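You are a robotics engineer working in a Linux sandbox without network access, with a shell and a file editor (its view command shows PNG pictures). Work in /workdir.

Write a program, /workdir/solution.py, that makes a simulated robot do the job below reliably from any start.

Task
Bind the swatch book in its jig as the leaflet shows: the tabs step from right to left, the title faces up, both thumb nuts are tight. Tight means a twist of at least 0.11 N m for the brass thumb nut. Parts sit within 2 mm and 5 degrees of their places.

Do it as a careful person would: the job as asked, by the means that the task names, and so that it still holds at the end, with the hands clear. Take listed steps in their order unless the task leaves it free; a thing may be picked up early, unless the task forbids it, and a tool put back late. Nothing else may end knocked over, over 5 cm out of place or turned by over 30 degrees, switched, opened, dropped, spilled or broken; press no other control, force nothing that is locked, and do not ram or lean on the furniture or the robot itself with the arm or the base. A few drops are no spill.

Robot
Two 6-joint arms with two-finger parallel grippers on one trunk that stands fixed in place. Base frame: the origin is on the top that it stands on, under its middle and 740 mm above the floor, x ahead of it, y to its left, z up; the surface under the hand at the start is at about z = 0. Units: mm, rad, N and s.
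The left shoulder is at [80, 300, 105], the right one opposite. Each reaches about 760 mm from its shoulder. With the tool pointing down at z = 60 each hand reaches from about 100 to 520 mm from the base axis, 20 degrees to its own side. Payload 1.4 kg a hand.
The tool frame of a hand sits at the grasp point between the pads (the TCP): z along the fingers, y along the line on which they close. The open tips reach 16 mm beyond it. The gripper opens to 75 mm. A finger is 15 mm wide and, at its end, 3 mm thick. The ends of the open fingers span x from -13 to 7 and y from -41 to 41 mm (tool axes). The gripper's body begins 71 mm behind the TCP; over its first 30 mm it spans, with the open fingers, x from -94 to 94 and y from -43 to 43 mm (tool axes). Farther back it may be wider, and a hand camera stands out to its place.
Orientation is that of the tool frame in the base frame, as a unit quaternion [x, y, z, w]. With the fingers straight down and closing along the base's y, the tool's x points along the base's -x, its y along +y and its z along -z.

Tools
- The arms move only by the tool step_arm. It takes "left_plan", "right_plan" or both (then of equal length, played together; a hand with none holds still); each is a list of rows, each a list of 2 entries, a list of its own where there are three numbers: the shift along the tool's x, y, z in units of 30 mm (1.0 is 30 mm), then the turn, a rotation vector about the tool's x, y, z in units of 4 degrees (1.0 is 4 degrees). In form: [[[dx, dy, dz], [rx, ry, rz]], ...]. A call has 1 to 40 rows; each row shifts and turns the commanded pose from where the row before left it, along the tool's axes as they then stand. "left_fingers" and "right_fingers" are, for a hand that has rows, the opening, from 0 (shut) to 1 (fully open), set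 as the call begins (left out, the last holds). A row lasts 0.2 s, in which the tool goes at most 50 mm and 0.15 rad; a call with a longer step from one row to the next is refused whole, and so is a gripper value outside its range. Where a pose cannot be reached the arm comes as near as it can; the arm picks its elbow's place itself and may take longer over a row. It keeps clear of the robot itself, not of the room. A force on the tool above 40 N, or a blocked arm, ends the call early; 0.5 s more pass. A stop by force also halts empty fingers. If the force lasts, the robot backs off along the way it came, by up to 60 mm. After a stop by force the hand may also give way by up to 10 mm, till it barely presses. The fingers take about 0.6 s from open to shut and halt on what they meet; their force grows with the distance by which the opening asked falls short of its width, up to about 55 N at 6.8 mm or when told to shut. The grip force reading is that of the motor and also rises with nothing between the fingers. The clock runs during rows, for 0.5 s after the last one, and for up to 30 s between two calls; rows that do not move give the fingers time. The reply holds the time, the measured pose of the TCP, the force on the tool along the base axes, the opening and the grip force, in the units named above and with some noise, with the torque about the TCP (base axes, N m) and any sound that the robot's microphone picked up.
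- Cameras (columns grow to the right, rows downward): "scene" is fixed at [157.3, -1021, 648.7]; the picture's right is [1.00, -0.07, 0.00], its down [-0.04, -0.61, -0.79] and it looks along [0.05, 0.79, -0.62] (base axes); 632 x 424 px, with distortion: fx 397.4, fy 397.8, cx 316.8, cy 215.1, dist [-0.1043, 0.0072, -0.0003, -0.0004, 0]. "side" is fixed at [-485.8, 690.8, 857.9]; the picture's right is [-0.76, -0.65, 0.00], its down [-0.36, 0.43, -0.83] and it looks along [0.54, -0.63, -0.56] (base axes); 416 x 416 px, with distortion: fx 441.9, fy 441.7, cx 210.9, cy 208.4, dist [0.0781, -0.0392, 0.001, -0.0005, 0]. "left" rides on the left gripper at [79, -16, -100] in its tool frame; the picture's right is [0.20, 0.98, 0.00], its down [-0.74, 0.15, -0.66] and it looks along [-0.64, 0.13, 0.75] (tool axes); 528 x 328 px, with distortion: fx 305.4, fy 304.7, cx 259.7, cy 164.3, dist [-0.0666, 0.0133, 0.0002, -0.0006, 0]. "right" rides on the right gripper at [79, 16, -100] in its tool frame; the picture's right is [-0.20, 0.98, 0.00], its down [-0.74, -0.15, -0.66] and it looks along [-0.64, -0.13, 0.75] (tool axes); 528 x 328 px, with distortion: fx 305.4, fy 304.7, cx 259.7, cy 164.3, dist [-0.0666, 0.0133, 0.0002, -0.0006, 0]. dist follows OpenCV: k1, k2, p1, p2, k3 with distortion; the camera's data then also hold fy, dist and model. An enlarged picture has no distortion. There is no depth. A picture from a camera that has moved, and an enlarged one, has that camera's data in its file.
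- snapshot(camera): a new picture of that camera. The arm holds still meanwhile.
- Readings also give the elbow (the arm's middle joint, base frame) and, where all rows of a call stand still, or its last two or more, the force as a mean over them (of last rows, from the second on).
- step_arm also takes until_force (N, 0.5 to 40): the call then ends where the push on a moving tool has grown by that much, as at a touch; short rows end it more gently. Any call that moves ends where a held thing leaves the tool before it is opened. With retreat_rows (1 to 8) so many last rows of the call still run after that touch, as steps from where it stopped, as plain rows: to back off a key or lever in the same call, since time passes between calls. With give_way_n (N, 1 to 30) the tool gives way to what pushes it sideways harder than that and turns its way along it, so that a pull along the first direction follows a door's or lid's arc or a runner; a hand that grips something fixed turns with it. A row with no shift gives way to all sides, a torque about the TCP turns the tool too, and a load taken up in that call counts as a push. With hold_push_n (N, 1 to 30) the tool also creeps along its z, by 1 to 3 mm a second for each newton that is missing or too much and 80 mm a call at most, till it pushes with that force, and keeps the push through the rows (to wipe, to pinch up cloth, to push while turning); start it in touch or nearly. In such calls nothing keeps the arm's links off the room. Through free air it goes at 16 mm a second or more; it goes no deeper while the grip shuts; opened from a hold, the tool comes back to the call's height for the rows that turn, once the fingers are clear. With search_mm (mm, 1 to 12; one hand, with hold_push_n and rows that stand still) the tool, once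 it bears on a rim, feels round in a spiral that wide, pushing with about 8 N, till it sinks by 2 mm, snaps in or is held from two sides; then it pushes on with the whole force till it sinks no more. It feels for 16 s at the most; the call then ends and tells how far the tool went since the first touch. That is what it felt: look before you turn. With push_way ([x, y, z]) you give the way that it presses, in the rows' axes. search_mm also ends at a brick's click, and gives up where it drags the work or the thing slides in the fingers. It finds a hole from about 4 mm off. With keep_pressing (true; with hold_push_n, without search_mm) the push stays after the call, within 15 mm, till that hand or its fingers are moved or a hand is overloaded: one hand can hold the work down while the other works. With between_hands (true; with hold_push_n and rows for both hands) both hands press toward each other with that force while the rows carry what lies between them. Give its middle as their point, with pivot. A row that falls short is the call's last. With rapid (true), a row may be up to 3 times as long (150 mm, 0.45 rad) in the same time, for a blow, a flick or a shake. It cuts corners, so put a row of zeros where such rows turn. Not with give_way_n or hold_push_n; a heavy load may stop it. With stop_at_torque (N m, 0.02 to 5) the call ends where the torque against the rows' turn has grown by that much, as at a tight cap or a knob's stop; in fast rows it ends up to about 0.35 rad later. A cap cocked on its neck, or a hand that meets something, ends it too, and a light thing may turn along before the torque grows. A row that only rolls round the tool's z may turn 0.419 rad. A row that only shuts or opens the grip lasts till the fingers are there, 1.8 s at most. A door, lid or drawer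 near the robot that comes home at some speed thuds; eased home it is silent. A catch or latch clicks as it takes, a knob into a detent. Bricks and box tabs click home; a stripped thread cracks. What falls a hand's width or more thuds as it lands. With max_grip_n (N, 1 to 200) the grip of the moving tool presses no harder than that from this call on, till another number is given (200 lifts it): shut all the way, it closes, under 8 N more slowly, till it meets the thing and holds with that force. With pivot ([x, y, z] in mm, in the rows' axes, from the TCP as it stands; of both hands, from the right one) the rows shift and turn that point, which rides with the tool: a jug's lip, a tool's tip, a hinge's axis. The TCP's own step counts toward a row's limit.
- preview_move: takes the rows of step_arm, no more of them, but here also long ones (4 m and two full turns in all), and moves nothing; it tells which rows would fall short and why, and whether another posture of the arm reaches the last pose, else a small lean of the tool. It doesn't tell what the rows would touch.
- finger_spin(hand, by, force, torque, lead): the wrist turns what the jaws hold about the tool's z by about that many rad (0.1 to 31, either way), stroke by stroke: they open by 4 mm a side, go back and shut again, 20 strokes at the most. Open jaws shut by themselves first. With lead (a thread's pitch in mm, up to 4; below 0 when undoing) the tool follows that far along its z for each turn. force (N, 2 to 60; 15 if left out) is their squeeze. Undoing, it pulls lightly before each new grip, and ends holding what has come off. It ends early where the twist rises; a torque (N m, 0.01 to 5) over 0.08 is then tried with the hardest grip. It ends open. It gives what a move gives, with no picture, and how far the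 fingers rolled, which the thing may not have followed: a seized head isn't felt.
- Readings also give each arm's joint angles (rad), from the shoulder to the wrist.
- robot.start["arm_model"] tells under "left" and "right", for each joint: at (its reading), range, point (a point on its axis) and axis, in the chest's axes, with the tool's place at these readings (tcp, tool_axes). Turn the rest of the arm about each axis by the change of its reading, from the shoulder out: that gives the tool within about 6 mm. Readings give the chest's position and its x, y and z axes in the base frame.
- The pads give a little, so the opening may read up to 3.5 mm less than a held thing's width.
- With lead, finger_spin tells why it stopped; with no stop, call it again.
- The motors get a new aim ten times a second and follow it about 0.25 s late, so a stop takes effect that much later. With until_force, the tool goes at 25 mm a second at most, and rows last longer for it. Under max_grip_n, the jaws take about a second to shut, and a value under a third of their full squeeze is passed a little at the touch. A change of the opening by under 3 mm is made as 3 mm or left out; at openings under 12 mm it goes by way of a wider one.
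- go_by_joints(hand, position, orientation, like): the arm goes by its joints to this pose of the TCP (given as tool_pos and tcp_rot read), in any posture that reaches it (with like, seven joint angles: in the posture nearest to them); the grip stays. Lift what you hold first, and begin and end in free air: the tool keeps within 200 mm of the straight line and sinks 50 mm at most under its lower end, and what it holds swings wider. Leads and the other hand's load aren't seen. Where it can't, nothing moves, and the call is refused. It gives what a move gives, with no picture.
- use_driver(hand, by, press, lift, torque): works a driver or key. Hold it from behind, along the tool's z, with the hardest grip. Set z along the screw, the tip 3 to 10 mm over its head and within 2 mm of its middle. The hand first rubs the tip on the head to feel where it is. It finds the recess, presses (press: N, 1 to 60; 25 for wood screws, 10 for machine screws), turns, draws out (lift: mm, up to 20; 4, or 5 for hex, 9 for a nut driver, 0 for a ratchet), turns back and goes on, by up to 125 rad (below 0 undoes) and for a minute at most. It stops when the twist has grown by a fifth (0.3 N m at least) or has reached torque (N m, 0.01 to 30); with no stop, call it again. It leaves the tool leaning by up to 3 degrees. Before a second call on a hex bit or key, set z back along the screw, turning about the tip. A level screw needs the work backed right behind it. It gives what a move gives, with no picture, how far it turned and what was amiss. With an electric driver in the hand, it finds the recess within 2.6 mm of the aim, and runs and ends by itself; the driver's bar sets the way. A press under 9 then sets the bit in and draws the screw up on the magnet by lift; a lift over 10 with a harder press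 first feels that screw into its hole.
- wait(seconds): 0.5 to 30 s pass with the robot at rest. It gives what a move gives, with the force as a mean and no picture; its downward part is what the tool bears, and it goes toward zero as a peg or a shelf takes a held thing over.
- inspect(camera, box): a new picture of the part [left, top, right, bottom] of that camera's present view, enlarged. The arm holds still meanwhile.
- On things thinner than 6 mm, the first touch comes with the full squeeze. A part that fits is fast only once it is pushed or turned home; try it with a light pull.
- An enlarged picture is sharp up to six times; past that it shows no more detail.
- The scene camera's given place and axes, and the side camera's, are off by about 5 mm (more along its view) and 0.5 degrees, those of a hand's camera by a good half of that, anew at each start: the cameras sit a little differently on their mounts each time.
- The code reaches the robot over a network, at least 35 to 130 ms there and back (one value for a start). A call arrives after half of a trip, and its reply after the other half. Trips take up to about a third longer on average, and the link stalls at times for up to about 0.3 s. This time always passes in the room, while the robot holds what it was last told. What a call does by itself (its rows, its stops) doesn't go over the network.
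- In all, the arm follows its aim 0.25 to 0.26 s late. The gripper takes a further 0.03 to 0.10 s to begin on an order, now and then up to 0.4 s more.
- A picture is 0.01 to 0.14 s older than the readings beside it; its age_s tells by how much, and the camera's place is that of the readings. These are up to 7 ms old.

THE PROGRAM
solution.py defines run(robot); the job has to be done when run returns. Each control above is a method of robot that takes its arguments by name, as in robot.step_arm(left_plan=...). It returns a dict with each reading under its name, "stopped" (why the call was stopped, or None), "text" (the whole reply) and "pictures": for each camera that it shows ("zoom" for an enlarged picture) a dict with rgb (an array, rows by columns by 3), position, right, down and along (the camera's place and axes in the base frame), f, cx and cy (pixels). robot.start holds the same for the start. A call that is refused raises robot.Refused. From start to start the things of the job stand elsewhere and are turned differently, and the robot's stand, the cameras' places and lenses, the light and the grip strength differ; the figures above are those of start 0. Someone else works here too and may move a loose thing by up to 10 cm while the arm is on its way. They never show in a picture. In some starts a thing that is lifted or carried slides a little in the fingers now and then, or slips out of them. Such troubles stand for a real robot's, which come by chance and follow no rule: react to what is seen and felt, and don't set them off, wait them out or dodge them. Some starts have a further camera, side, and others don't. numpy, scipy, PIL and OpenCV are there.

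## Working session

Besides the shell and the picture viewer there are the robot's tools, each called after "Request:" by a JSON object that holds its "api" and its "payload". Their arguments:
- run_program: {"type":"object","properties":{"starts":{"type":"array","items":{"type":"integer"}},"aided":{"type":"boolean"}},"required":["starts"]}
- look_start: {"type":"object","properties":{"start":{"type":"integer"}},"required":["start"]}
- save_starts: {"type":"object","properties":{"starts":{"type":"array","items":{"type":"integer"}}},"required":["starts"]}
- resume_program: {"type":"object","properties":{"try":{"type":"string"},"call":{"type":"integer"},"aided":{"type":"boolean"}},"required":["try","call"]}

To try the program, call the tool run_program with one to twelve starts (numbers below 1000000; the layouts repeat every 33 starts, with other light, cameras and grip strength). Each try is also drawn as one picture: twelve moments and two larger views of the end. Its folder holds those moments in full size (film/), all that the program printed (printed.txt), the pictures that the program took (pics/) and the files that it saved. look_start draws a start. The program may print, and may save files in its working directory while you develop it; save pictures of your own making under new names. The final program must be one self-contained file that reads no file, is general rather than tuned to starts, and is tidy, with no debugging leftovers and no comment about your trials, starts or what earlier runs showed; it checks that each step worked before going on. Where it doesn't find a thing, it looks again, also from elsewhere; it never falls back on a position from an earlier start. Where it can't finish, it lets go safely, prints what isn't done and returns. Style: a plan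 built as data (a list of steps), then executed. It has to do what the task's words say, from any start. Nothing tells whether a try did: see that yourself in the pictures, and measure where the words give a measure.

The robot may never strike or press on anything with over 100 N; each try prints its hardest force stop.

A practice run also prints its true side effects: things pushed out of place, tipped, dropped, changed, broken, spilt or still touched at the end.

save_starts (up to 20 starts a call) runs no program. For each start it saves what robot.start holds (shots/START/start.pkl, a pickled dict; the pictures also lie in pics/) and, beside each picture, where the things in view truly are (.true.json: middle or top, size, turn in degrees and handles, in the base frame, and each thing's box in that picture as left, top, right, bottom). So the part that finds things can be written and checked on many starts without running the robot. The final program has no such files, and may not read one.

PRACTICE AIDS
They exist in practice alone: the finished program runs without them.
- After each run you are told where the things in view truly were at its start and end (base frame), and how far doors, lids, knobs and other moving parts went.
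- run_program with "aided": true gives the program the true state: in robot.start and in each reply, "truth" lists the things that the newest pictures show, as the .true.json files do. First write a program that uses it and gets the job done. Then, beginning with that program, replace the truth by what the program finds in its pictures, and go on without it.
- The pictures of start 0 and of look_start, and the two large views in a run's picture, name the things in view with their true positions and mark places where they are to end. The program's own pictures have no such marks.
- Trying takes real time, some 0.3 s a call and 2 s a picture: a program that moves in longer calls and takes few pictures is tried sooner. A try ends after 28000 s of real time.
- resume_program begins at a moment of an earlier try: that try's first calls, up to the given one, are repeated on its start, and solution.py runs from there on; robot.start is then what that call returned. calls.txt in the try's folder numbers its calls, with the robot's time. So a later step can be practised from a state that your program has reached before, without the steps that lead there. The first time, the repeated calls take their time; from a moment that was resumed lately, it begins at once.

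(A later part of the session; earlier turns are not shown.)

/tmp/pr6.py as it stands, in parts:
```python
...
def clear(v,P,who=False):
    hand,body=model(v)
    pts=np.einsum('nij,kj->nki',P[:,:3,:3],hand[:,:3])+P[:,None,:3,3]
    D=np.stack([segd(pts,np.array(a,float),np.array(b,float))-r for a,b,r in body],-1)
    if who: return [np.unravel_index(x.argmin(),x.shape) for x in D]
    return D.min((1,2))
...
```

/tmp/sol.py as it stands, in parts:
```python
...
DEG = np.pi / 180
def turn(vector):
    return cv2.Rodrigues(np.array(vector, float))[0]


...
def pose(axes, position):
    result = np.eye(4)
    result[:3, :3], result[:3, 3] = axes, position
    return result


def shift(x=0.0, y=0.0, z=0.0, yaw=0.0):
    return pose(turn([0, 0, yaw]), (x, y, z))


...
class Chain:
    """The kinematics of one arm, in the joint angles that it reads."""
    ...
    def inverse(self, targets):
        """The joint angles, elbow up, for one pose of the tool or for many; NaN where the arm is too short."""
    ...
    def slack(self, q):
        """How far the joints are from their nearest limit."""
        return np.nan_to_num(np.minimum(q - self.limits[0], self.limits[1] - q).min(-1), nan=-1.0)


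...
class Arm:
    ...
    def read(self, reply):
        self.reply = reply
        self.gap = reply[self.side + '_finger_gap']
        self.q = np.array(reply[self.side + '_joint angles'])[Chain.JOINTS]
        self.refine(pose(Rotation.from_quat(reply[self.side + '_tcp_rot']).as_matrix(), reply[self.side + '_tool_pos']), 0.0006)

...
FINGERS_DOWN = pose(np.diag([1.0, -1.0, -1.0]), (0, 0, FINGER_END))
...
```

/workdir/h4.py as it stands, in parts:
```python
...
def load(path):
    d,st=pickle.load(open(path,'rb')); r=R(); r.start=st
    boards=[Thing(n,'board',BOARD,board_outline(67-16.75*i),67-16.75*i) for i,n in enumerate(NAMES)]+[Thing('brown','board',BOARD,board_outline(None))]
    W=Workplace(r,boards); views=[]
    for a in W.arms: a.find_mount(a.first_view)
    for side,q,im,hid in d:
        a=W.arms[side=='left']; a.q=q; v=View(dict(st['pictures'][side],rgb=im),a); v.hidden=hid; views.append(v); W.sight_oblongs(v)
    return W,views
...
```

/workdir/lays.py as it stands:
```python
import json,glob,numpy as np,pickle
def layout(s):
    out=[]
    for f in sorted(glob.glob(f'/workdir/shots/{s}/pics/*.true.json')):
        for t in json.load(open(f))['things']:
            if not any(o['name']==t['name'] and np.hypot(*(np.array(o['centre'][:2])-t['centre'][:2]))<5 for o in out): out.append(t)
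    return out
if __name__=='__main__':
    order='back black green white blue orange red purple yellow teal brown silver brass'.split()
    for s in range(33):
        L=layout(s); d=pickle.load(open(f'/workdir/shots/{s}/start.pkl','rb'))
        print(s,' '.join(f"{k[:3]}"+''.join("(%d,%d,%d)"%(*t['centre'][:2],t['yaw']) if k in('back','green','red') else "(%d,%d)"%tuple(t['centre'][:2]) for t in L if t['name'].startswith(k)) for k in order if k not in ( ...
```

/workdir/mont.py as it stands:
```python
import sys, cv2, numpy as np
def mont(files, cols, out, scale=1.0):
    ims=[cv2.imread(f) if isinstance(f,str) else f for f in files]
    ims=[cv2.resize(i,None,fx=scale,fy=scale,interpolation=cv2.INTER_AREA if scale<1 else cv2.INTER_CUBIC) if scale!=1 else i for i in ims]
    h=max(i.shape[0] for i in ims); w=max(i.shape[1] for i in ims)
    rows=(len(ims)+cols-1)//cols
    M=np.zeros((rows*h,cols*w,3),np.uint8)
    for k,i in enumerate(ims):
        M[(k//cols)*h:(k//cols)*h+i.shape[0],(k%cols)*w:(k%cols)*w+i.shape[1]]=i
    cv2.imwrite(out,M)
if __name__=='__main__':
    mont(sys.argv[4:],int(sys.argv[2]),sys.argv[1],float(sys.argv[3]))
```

View /workdir/v/m.png

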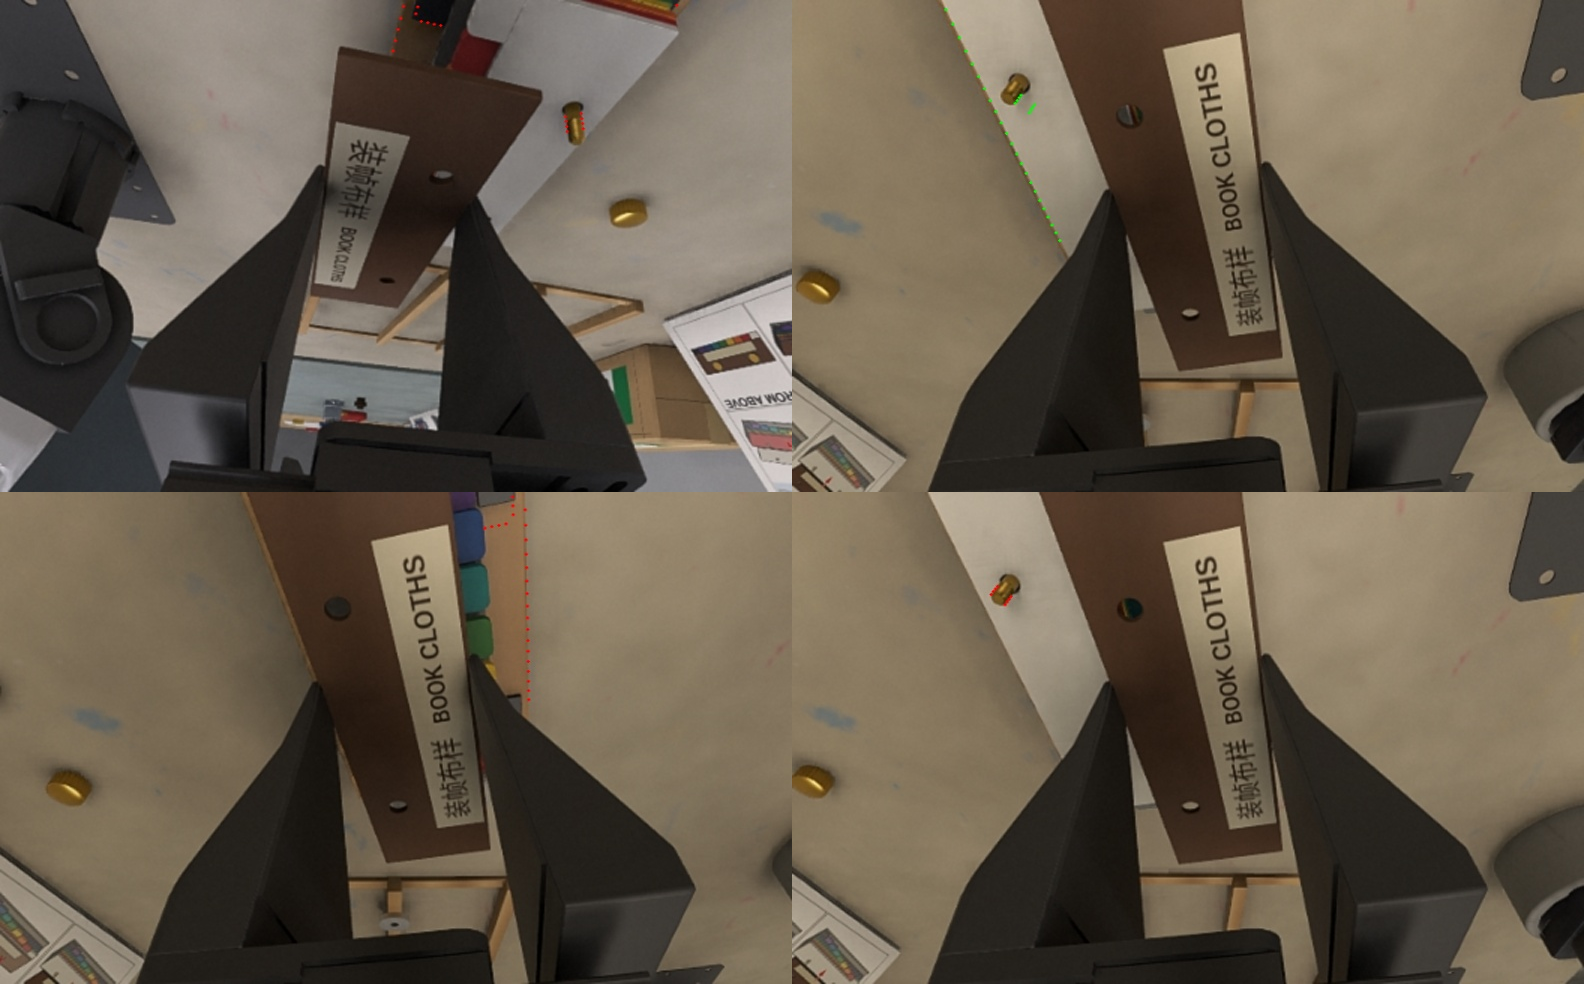

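```bash
cd /workdir && for s in 1 2 3 4 5 6 9 11 12 27; do echo -n "$s: "; grep -E "on posts \[| rel |TROUBLE.*stick" runs/031_start$s/log.txt | python3 -c "
import sys,re
for l in sys.stdin:
    if 'on posts' in l:
        m=re.search(r'\[([^\]]*)\] (\S+) (\S+)',l); v=[float(x) for x in m.group(1).split()]
        print('(%.1f %.1f %.1f|%.0f %.0f)'%(v[0],v[1],v[-1],float(m.group(2)),float(m.group(3))),end='')
    elif 'rel' in l:
        m=re.search(r'\[([^\]]*)\] (\S+)',l); v=[float(x) for x in m.group(1).split()]
        print('R%.1f,%.1f '%(v[0],(v[1]+v[-1])/2),end=' ')
    else: print('STICK',end=' ')
print()"; done; grep -n -B32 "sticks" runs/031_start11/log.txt | cut -c1-170 | head -40
```

```text
1: (-0.4 0.4 0.4|44 1)R-0.7,0.6  
2: (0.6 0.7 0.7|44 1)R0.2,1.4  (-0.2 -1.0 -1.0|45 3)R0.0,-1.1  (-1.6 -1.4 -1.3|45 1)R-1.5,-1.3  (0.1 -0.1 -0.1|45 1)R0.1,-0.2  (-0.1 1.1 1.1|45 0)R-0.2,1.3  
3: (-0.5 -0.3 -0.3|45 1)R-2.2,0.3  (-0.2 0.4 0.4|44 0)R-1.0,0.3  (0.3 -0.7 -0.7|44 1)R-0.5,-1.3  (-0.2 1.1 1.1|43 1)R-0.6,2.1  
4: (0.3 0.3 0.3|44 0)R0.5,0.4  (1.3 -0.2 -0.2|49 1)(0.1 0.5 0.5|45 1)R-0.0,0.2  (0.2 0.8 0.8|45 0)R0.2,0.9  (0.4 0.1 0.1|44 0)R0.0,0.3  (-1.0 0.6 0.6|45 0)R-0.9,0.7  (-0.2 -0.1 -0.1|45 0)R-0.0,-0.1  (0.0 0.5 0.5|44 0)R0.3,0.8  (0.1 0.4 0.4|45 0)R-0.1,0.1  (-0.2 0.6 0.6|45 0)R-0.5,0.4  (0.5 -1.1 -1.1|51 1)(0.3 -1.1 -1.1|51 1)(-0.2 -1.3 -1.3|55 1)
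5: (-0.7 -0.6 -0.6|45 1)R-0.2,-1.6  (-0.6 0.5 0.5|43 1)R-0.5,0.8  (0.5 0.1 0.1|44 0)R0.0,0.1  (0.5 0.3 0.3|45 0)R-0.2,0.4  (0.1 0.2 0.2|44 0)R-0.3,1.2  (-0.6 0.1 0.1|44 0)R-0.7,0.5  (0.7 -0.2 -0.2|45 1)R0.7,0.0  (0.2 1.0 1.0|44 0)R-0.5,0.9  (0.3 0.1 0.1|44 0)R0.1,0.2  (-0.7 -0.4 -0.4|49 0)(0.2 0.0 0.0|49 1)
6: (0.5 -0.1 -0.1|51 0)(0.4 -0.6 -0.6|43 0)R0.1,-0.3  (-0.8 0.5 0.5|45 1)R-1.0,0.4  (0.8 1.1 1.0|43 0)R1.2,0.7  (0.6 -0.1 -0.1|44 0)R0.9,-0.3  
9: (-0.6 -0.5 -0.5|45 0)R-0.3,-0.4  (-0.6 0.1 0.1|45 0)R-0.5,0.1  (-0.2 0.5 0.5|44 1)R-0.1,0.2  (-0.1 0.1 0.1|54 0)(0.1 -0.7 -0.7|44 1)R-0.1,-1.1  
11: (-0.4 -0.5 -0.5|44 1)R-0.7,0.1  (-0.6 1.2 1.2|45 1)R-1.0,0.8  (0.1 0.1 0.1|50 0)(-0.5 1.1 1.1|44 0)R-0.5,0.6  (-0.6 0.3 0.3|45 0)R-0.9,0.4  STICK (-0.1 0.5 0.5|53 0)(-0.1 -0.7 -0.7|53 1)(-0.5 0.7 0.7|38 0)R-0.7,0.4  (-0.8 -0.3 -0.3|43 1)R-1.0,-0.4  
12: 
27: 
195-34      sink 0.0 [ 0.45 -0.02 -0.61] 0.46 [1.0, 0.8, 2.9]
196-34   down [-0.22  0.02  1.66] [1.0, 0.8, 2.9] [408.08 191.26  11.97]
197-34   gap 42.6
198-34   hold [0.11 0.03 0.13 0.05 0.06 0.12] 0.98 81 42.6
199-34   track jig [ 2.21  3.11  3.1   0.24 -0.49  0.28] 0.83 64 s3 sd [2.43 3.16 2.18] [0.54 0.53 0.87] True
200-35   settle [-0.52 -0.11 -0.82 -0.11] 54.21
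201-35   settle [0.65 1.92 0.74 1.92] 54.89
202-35   settle [0.91 1.42 0.91 1.42] 54.39
203-35   settle [-1.12  0.17 -1.16  0.17] 52.89
204-35   settle [0.35 0.41 0.47 0.41] 54.78
205-35   hold [-0.01 -0.03  0.12  0.03 -0.38 -0.02] 1.00 83 42.6
206-35   track jig [ 0.06 -2.23  0.9  -0.03 -0.07 -0.3 ] 0.81 29 s5 sd [0.96 1.07 1.3 ] [0.38 0.17 0.6 ] True
207-36   seen [2.06 0.7  2.53 0.71] 53.7
208-36   settle [ 0.87 -1.29  1.   -1.28] 53.8
209-36   settle [-1.25 -0.27 -1.08 -0.26] 53.23
210-36   settle [-0.83  0.08 -0.84  0.08] 50.03
211-36   hold [-0.01 -0.    0.05 -0.04  0.01 -0.01] 0.98 81 42.6
212-36   track jig [ 0.33 -0.05  0.09  0.03 -0.08 -0.09] 0.90 26 s1 sd [0.6  0.57 0.79] [0.37 0.19 0.7 ] True
213-37   seen [-0.75  0.32 -0.74  0.32] 50.02
214-37      sink 2.21 [ 0.15 -0.03  0.85] 0 [4.3, -7.9, 1.6]
215-37      sink 0.0 [ 0.16 -0.04  0.35] 0.35 [4.5, -7.6, 2.6]
216-37   hold [ 0.04 -0.   -0.11  0.15 -0.05  0.  ] 0.86 71 42.6
217-37   on posts [-0.59  0.32 -0.58  0.32] 44.64 0.41 [4.5, -7.6, 2.6]
218-37      sink 15.52 [ 0.08 -0.14 14.18] 0 [4.1, -7.7, 1.6]
219-37      sink 8.18 [-0.1  -0.21  7.66] 0 [4.1, -8.7, 1.2]
220-37      sink 3.06 [-0.23  0.4   2.54] 0 [6.3, -8.9, 2.6]
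221-37      sink 0.04 [-0.39  0.38  2.22] 2.17 [4.3, -9.6, 2.9]
222-37      sink 0.0 [-0.31  0.46  2.14] 4.31 [4.3, -6.4, 2.2]
223-37      sink 0.0 [-0.4   0.46  2.1 ] 6.41 [3.2, -5.4, 2.4]
224-37      sink 0.0 [-0.35  0.19  4.88] 11.29 [-3.2, 9.7, -1.8]
225-37      sink 1.95 [-0.35  0.13  4.87] 14.21 [-2.4, 6.5, -0.2]
226-37   rel [-0.94  0.4  -0.7   0.4 ] 4.94 [-2.4, 6.5, -0.2]
227:37 TROUBLE teal board 0 the teal board sticks on the posts
```

```bash
cd /workdir && cat > /tmp/rg.py <<'E'
import re,glob,numpy as np
rows=[]
for f in sorted(glob.glob('runs/031_*/log.txt')+glob.glob('runs/02[0-4]_*/log.txt')):
    acc=None; last=None
    for l in open(f):
        v=lambda:np.array([float(x) for x in re.search(r'\[([^\]]*)\]',l).group(1).split()])
        if ' route ' in l or 'TROUBLE' in l: acc=None
        if ' settle [' in l:
            last=v()
            if acc is None: acc=0*last
        if ' seen [' in l and last is not None and acc is not None: acc=acc+v()-last
        if 'on posts [' in l and acc is not None:
            z=float(l.split(']')[1].split()[0])
            if z<47 and len(acc)==4: rows.append(np.r_[acc,v()])
            acc=None
R=np.array(rows); print(len(R))
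for k in range(4):
    a,b=R[:,k],R[:,4+k]
    print(k,'corr mean/sd %.2f %.2f'%(a.mean(),a.std()),'onposts %.2f %.2f'%(b.mean(),b.std()),'without %.2f %.2f'%((b-a).mean(),(b-a).std()))
E
python3 /tmp/rg.py
```

```text
42
0 corr mean/sd 0.05 1.11 onposts -0.13 0.51 without -0.19 1.17
1 corr mean/sd 0.08 0.96 onposts 0.19 0.60 without 0.12 1.05
2 corr mean/sd -0.14 1.07 onposts -0.24 0.46 without -0.10 1.14
3 corr mean/sd 0.08 0.95 onposts 0.19 0.60 without 0.12 1.04
```

```bash
cd /workdir && cat > /tmp/r20.py <<'E'
import pickle,numpy as np,sys,os
sys.path[:0]=['/tmp','/workdir']; os.chdir('/tmp')
from sol import *
from lays import layout
st=pickle.load(open('/workdir/shots/20/start.pkl','rb')); C=Chain(st,'right')
for t in layout(20):
    print(t['name'],np.round(t['centre']),round(t['yaw']),t['size'] if 'rest' in t['name'] else '')
    if t['centre'][0]>530 and 'rest' not in t['name']:
        P=shift(*t['centre'][:2],12,t['yaw']*DEG)
        if 'washer' in t['name']: P=shift(*t['centre'][:2],12,np.arctan2(-300-t['centre'][1],60-t['centre'][0]))
        for x in ((25,40,55) if 'board' in t['name'] else (0,)):
          for roll in (0,-6,6,12) if x else (0,):
            print('   ',x,roll,[ '%.2f/%.2f'%(q[2],C.slack(q)) for tilt in (0,16,24,32,40,48) for q in [C.inverse(shift(z=10)@P@shift(x)@pose(turn([roll*DEG,0,0])@turn([0,tilt*DEG,0]),(0,0,0))@FINGERS_DOWN)]])
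for r in range(480,560,10): print(r,C.inverse(shift(60+r,-300,12,np.pi)@FINGERS_DOWN))
E
python3 /tmp/r20.py
```

```text
black swatch board [ 527. -463.   14.] -129 
purple swatch board [165.  20.  14.] -139 
blue swatch board [ 591. -278.   14.] 50 
    25 0 ['nan/-1.00', 'nan/-1.00', 'nan/-1.00', 'nan/-1.00', 'nan/-1.00', 'nan/-1.00']
    25 -6 ['0.58/-0.25', 'nan/-1.00', 'nan/-1.00', 'nan/-1.00', 'nan/-1.00', 'nan/-1.00']
    25 6 ['nan/-1.00', 'nan/-1.00', 'nan/-1.00', 'nan/-1.00', 'nan/-1.00', 'nan/-1.00']
    25 12 ['nan/-1.00', 'nan/-1.00', 'nan/-1.00', 'nan/-1.00', 'nan/-1.00', 'nan/-1.00']
    40 0 ['nan/-1.00', 'nan/-1.00', 'nan/-1.00', 'nan/-1.00', 'nan/-1.00', 'nan/-1.00']
    40 -6 ['nan/-1.00', 'nan/-1.00', 'nan/-1.00', 'nan/-1.00', 'nan/-1.00', 'nan/-1.00']
    40 6 ['nan/-1.00', 'nan/-1.00', 'nan/-1.00', 'nan/-1.00', 'nan/-1.00', 'nan/-1.00']
    40 12 ['nan/-1.00', 'nan/-1.00', 'nan/-1.00', 'nan/-1.00', 'nan/-1.00', 'nan/-1.00']
    55 0 ['nan/-1.00', 'nan/-1.00', 'nan/-1.00', 'nan/-1.00', 'nan/-1.00', 'nan/-1.00']
    55 -6 ['nan/-1.00', 'nan/-1.00', 'nan/-1.00', 'nan/-1.00', 'nan/-1.00', 'nan/-1.00']
    55 6 ['nan/-1.00', 'nan/-1.00', 'nan/-1.00', 'nan/-1.00', 'nan/-1.00', 'nan/-1.00']
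    55 12 ['nan/-1.00', 'nan/-1.00', 'nan/-1.00', 'nan/-1.00', 'nan/-1.00', 'nan/-1.00']
teal swatch board [308. 129.  14.] 42 
green swatch board [ 463. -406.   14.] -131 
yellow swatch board [108.  84.  14.] -137 
orange swatch board [ 655. -335.   14.] 47 
    25 0 ['nan/-1.00', 'nan/-1.00', 'nan/-1.00', 'nan/-1.00', 'nan/-1.00', 'nan/-1.00']
    25 -6 ['nan/-1.00', 'nan/-1.00', 'nan/-1.00', 'nan/-1.00', 'nan/-1.00', 'nan/-1.00']
    25 6 ['nan/-1.00', 'nan/-1.00', 'nan/-1.00', 'nan/-1.00', 'nan/-1.00', 'nan/-1.00']
    25 12 ['nan/-1.00', 'nan/-1.00', 'nan/-1.00', 'nan/-1.00', 'nan/-1.00', 'nan/-1.00']
    40 0 ['nan/-1.00', 'nan/-1.00', 'nan/-1.00', 'nan/-1.00', 'nan/-1.00', 'nan/-1.00']
    40 -6 ['nan/-1.00', 'nan/-1.00', 'nan/-1.00', 'nan/-1.00', 'nan/-1.00', 'nan/-1.00']
    40 6 ['nan/-1.00', 'nan/-1.00', 'nan/-1.00', 'nan/-1.00', 'nan/-1.00', 'nan/-1.00']
    40 12 ['nan/-1.00', 'nan/-1.00', 'nan/-1.00', 'nan/-1.00', 'nan/-1.00', 'nan/-1.00']
    55 0 ['nan/-1.00', 'nan/-1.00', 'nan/-1.00', 'nan/-1.00', 'nan/-1.00', 'nan/-1.00']
    55 -6 ['nan/-1.00', 'nan/-1.00', 'nan/-1.00', 'nan/-1.00', 'nan/-1.00', 'nan/-1.00']
    55 6 ['nan/-1.00', 'nan/-1.00', 'nan/-1.00', 'nan/-1.00', 'nan/-1.00', 'nan/-1.00']
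    55 12 ['nan/-1.00', 'nan/-1.00', 'nan/-1.00', 'nan/-1.00', 'nan/-1.00', 'nan/-1.00']
red swatch board [229. -54.  14.] 39 
white swatch board [ 601. -527.   14.] 48 
    25 0 ['nan/-1.00', 'nan/-1.00', 'nan/-1.00', 'nan/-1.00', 'nan/-1.00', 'nan/-1.00']
    25 -6 ['nan/-1.00', 'nan/-1.00', 'nan/-1.00', 'nan/-1.00', 'nan/-1.00', 'nan/-1.00']
    25 6 ['nan/-1.00', 'nan/-1.00', 'nan/-1.00', 'nan/-1.00', 'nan/-1.00', 'nan/-1.00']
    25 12 ['nan/-1.00', 'nan/-1.00', 'nan/-1.00', 'nan/-1.00', 'nan/-1.00', 'nan/-1.00']
    40 0 ['nan/-1.00', 'nan/-1.00', 'nan/-1.00', 'nan/-1.00', 'nan/-1.00', 'nan/-1.00']
    40 -6 ['nan/-1.00', 'nan/-1.00', 'nan/-1.00', 'nan/-1.00', 'nan/-1.00', 'nan/-1.00']
    40 6 ['nan/-1.00', 'nan/-1.00', 'nan/-1.00', 'nan/-1.00', 'nan/-1.00', 'nan/-1.00']
    40 12 ['nan/-1.00', 'nan/-1.00', 'nan/-1.00', 'nan/-1.00', 'nan/-1.00', 'nan/-1.00']
    55 0 ['nan/-1.00', 'nan/-1.00', 'nan/-1.00', 'nan/-1.00', 'nan/-1.00', 'nan/-1.00']
    55 -6 ['nan/-1.00', 'nan/-1.00', 'nan/-1.00', 'nan/-1.00', 'nan/-1.00', 'nan/-1.00']
    55 6 ['nan/-1.00', 'nan/-1.00', 'nan/-1.00', 'nan/-1.00', 'nan/-1.00', 'nan/-1.00']
    55 12 ['nan/-1.00', 'nan/-1.00', 'nan/-1.00', 'nan/-1.00', 'nan/-1.00', 'nan/-1.00']
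brown front cover [248. 198.  14.] 39 
silver washer [323.  36.  14.] -49 
silver washer [ 683. -426.   14.] -41 
    0 0 ['nan/-1.00', 'nan/-1.00', 'nan/-1.00', 'nan/-1.00', '0.66/0.63', '1.09/1.05']
brass thumb nut [443. -98.   6.] -34 
brass thumb nut [ 495. -199.    6.] -99 
binding post carton [339. 453.  30.] -48 
slatted rest [236.  74.   6.] -49 [250.0, 290.0, 12.0]
480 [0.    nan  nan  nan 1.57 0.  ]
490 [0.    nan  nan  nan 1.57 0.  ]
500 [0.    nan  nan  nan 1.57 0.  ]
510 [0.    nan  nan  nan 1.57 0.  ]
520 [0.    nan  nan  nan 1.57 0.  ]
530 [0.    nan  nan  nan 1.57 0.  ]
540 [0.    nan  nan  nan 1.57 0.  ]
550 [0.    nan  nan  nan 1.57 0.  ]
```

```bash
cd /workdir && cat > /tmp/r20.py <<'E'
import pickle,numpy as np,sys,os
sys.path[:0]=['/tmp','/workdir']; os.chdir('/tmp')
from sol import *
from lays import layout
st=pickle.load(open('/workdir/shots/20/start.pkl','rb'))
for t in layout(20):
    if t['centre'][0]>500 and 'board' in t['name']:
        print(t['name'],np.round(t['centre']),round(t['yaw']))
        for side in ('right','left'):
          C=Chain(st,side)
          P=shift(*t['centre'][:2],12,t['yaw']*DEG)
          for roll in (0,6,12,20,30):
            ok=[]
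            for x in (-60,-40,-25,0,25,40,60):
              for yaw in (0,np.pi):
                for tilt in range(0,81,8):
                  for sg in (-1,1):
                    q=C.inverse(shift(z=10)@P@shift(x,0,0,yaw)@pose(turn([sg*roll*DEG,0,0])@turn([0,tilt*DEG,0]),(0,0,0))@FINGERS_DOWN)
                    if C.slack(q)>0.04 and q[2]>0.35: ok.append((tilt,x,round(yaw),sg,np.round(q,2).tolist()))
            if ok: print('  ',side,roll,min(ok))
C=Chain(st,'right')
for r in range(440,490,10): print(r,C.inverse(shift(60+r,-300,12,np.pi)@FINGERS_DOWN))
for s in range(33): print(s,[(t['name'][:3],round(t['yaw'])) for t in layout(s) if 'board' in t['name'] or 'front' in t['name']]) if s in (0,2,9,20,31) else 0
E
python3 /tmp/r20.py; python3 mont.py v/m.png 2 1 shots/20/pics/000_scene.png shots/20/pics/000_right.png shots/31/pics/000_scene.png shots/31/pics/000_right.png
```

```text
black swatch board [ 527. -463.   14.] -129
   right 0 (0, -40, 3, -1, [-0.34, 1.01, 0.68, 1.46, 1.57, 1.91])
   right 6 (0, -60, 3, -1, [-0.29, 0.88, 0.92, 1.25, 1.61, 1.96])
   right 12 (0, -60, 0, 1, [-0.12, 1.0, 0.71, 1.25, 1.68, -1.02])
   right 20 (0, -60, 0, 1, [-0.09, 0.82, 1.07, 0.95, 1.76, -1.01])
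   right 30 (0, -60, 0, 1, [-0.05, 0.68, 1.38, 0.64, 1.87, -1.01])
blue swatch board [ 591. -278.   14.] 50
   right 0 (8, -60, 3, -1, [-0.02, 1.06, 0.56, 1.43, 1.46, -0.89])
   right 6 (0, -60, 3, 1, [0.04, 1.08, 0.54, 1.45, 1.64, -0.83])
   right 12 (0, -60, 3, 1, [0.07, 0.92, 0.86, 1.21, 1.72, -0.81])
   right 20 (0, -60, 3, 1, [0.11, 0.78, 1.13, 0.98, 1.82, -0.8])
   right 30 (0, -60, 3, 1, [0.15, 0.68, 1.38, 0.72, 1.96, -0.79])
orange swatch board [ 655. -335.   14.] 47
   right 0 (32, -60, 3, -1, [-0.23, 1.14, 0.45, 1.25, 1.09, -0.98])
   right 6 (24, -60, 3, 1, [-0.17, 1.08, 0.54, 1.2, 1.28, -0.97])
   right 12 (16, -60, 3, 1, [-0.11, 1.06, 0.59, 1.16, 1.47, -0.94])
   right 20 (8, -60, 3, 1, [-0.04, 1.0, 0.73, 1.05, 1.69, -0.91])
   right 30 (0, -60, 3, 1, [0.03, 0.97, 0.87, 0.92, 1.93, -0.86])
white swatch board [ 601. -527.   14.] 48
   right 0 (72, 60, 3, -1, [-0.57, 1.33, 0.41, 0.93, 0.35, -1.07])
   right 6 (64, 0, 3, 1, [-0.64, 1.27, 0.42, 1.17, 0.47, -1.37])
   right 12 (24, -60, 3, 1, [-0.54, 1.12, 0.48, 1.25, 1.2, -1.37])
   right 20 (0, -60, 0, -1, [-0.55, 0.87, 0.98, 0.94, 1.63, 1.74])
   right 30 (0, -60, 0, -1, [-0.54, 0.7, 1.36, 0.57, 1.67, 1.74])
440 [0.   0.93 0.86 1.35 1.57 0.  ]
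450 [0.   1.   0.72 1.42 1.57 0.  ]
460 [0.   1.1  0.53 1.51 1.57 0.  ]
470 [0.    nan  nan  nan 1.57 0.  ]
480 [0.    nan  nan  nan 1.57 0.  ]
0 [('bla', -177), ('pur', 169), ('blu', 2), ('tea', -10), ('gre', -179), ('yel', 171), ('ora', -1), ('red', -13), ('whi', 0), ('bro', -13)]
2 [('bla', 177), ('pur', -173), ('blu', -4), ('tea', 8), ('gre', 175), ('yel', -171), ('ora', -7), ('red', 5), ('whi', -6), ('bro', 5)]
9 [('bla', -172), ('pur', -161), ('blu', 7), ('tea', 20), ('gre', -174), ('yel', -159), ('ora', 4), ('red', 17), ('whi', 5), ('bro', 17)]
20 [('bla', -129), ('pur', -139), ('blu', 50), ('tea', 42), ('gre', -131), ('yel', -137), ('ora', 47), ('red', 39), ('whi', 48), ('bro', 39)]
31 [('bla', -170), ('pur', -171), ('blu', 9), ('tea', 10), ('gre', -172), ('yel', -169), ('ora', 6), ('red', 7), ('whi', 7), ('bro', 7)]
```

View /workdir/v/m.png

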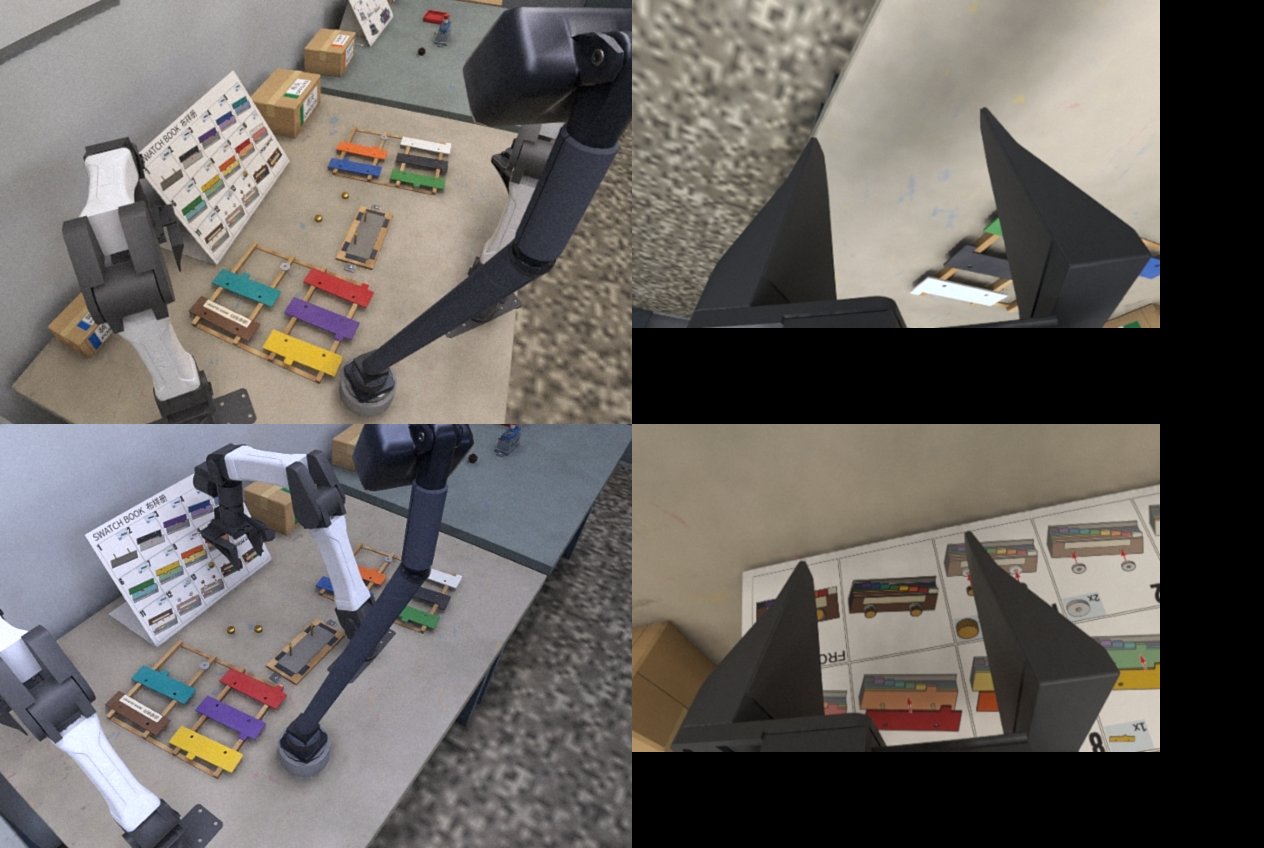

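```bash
cd /workdir && cat > /tmp/pr7.py <<'E'
exec(open('/tmp/pr3.py').read().split('def model')[0])
def model(v):
    hand=np.array([[v[0],v[1],v[2]]]+[[x,s*y,z] for s in (-1,1) for x,y,z in ((v[3],v[4],16),(v[5],v[6],v[7]),(v[8],v[9],16),(v[8],v[9],-60),(-40,v[9],16))])
    body=[((60,y,0),(60,y,v[10]),v[11]) for y in (-300,300)]+[((60,y-v[12],-30),(60,y+v[12],-30),v[13]) for y in (-300,300)]+[((v[14],0,0),(v[15],0,300),v[16])]
    return hand,body
exec('def clear'+open('/tmp/pr6.py').read().split('def clear')[1].split('v0=')[0])
v0=np.array([87,21,-101, 0,40, -8,56,-60, -80,54, 119,76, 75,48, 10,-90,60],float)
r=least_squares(lambda v:np.r_[np.minimum(clear(v,free),0),2*np.maximum(clear(v,blk),0),0.1*(v-v0)],v0,loss='soft_l1',f_scale=4)
v=r.x; print(r.cost,np.round(v))
cb=clear(v,blk); cf=clear(v,free); w=clear(v,blk,True)
print(*[(bt[i],round(float(cb[i])),int(w[i][0])) for i in np.argsort(-cb)[:14]])
w=clear(v,free,True)
print(*[(ft[i],round(float(cf[i])),int(w[i][0])) for i in np.argsort(cf)[:10]])
E
python3 /tmp/pr7.py; python3 - <<'E'
import pickle
for s in range(33):
    d=pickle.load(open(f'/workdir/shots/{s}/start.pkl','rb'))
    if abs(d['left_tool_pos'][0]-400)>15 or abs(d['right_tool_pos'][0]-400)>15 or d['left_tool_pos'][2]>140 or d['right_tool_pos'][2]>140: print(s,d['left_tool_pos'],d['right_tool_pos'])
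E
ls runs/031_start20 runs/031_start31; grep SURVEY runs/031_start{20,31}/log.txt | cut -c1-700
```

```text
4200.502832071615 [  98.   22.  -81.    4.   42.   -7.   64.  -48.  -61.   44.  103.   69.   73.   63.   13. -149.   52.]
(('mast', -120, 0, 0, 80), 22, 8) (('base', 0, 0, 90), 18, 0) (('mast', -20, 1.6, 0, 0), 15, 8) (('base', 0, -10, 90), 14, 1) (('base', 0.35, 0, 90), 14, 6) (('base', 1.9, 20, 0), 12, 10) (('base', -1.9, 20, 0), 12, 5) (('mast', 130, -1.6, 20, 0), 11, 6) (('mast', 80, -1.6, 20, 0), 11, 1) (('mast', -120, 0.8, 0, 80), 10, 3) (('mast', -120, 0, 20, 0), 9, 0) (('mast', -20, -0.8, 20, 0), 9, 6) (('base', 0, -20, 45), 9, 0) (('mast', -170, 0, 20, 0), 9, 0)
(('mast', 30, 1.6, 20, 0), -23, 8) (('mast', -20, 1.6, 20, 0), -22, 3) (('base', -1.1, -20, 0), -22, 1) (('base', -0.7, -20, 0), -21, 1) (('mast', -70, 0.8, 20, 0), -19, 3) (('mast', -70, 1.6, 20, 0), -18, 3) (('mast', 30, 1.6, 20, 0), -18, 8) (('mast', -70, 0.8, 20, 80), -18, 3) (('mast', 80, -0.8, 0, 0), -17, 0) (('mast', -20, 1.6, 20, 80), -16, 3)
4 [400.0, 292.5, 122.5] [158.5, -537.5, 124.6]
6 [399.4, 293.0, 115.5] [188.5, -630.5, 115.9]
20 [307.4, 293.2, 140.8] [205.4, -515.8, 122.6]
runs/031_start20:
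calls.txt
ck_0.pkl
ck_51.pkl
ck_52.pkl
ck_53.pkl
ck_54.pkl
ck_55.pkl
ck_56.pkl
film.png
log.txt
printed.txt
solution.py
start.pkl
sv1.pkl

runs/031_start31:
calls.txt
ck_0.pkl
ck_48.pkl
ck_49.pkl
ck_50.pkl
ck_51.pkl
ck_52.pkl
ck_53.pkl
film.png
log.txt
printed.txt
solution.py
start.pkl
sv1.pkl
runs/031_start20/log.txt:0 SURVEY [('jig', [356, -178, 0, -45]), ('black ', [548, -475, 12, -128]), ('purple', [182, 19, 12, -139]), ('blue b', [604, -277, 12, 50]), ('teal b', [320, 137, 12, 42]), ('green ', [484, -416, 12, -132]), ('yellow', [126, 84, 12, -137]), ('orange', [667, -336, 12, 47]), ('red bo', [239, -47, 12, 39]), ('white ', [614, -532, 12, 48]), ('front ', [263, 202, 12, 39]), ('first ', [338, 38, 12, 0]), ('second', [692, -423, 12, 1]), ('first ', [516, -196, 0, 3]), ('second', [461, -98, 0, 38])]
runs/031_start31/log.txt:0 SURVEY [('jig', [170, -218, 0, -90]), ('black ', [45, -549, 12, -170]), ('purple', [177, 33, 12, -171]), ('blue b', [215, -438, 12, 9]), ('teal b', [356, 61, 12, 10]), ('green ', [33, -463, 12, -172]), ('yellow', [164, 118, 12, -169]), ('orange', [228, -524, 12, 6]), ('red bo', [191, -53, 12, 7]), ('white ', [58, -634, 12, 7]), ('front ', [342, 146, 12, 7]), ('first ', [183, -620, 12, 0]), ('second', [318, -33, 12, 0]), ('first ', [301, -203, 0, 3]), ('second', [354, -159, -14, 24])]
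```

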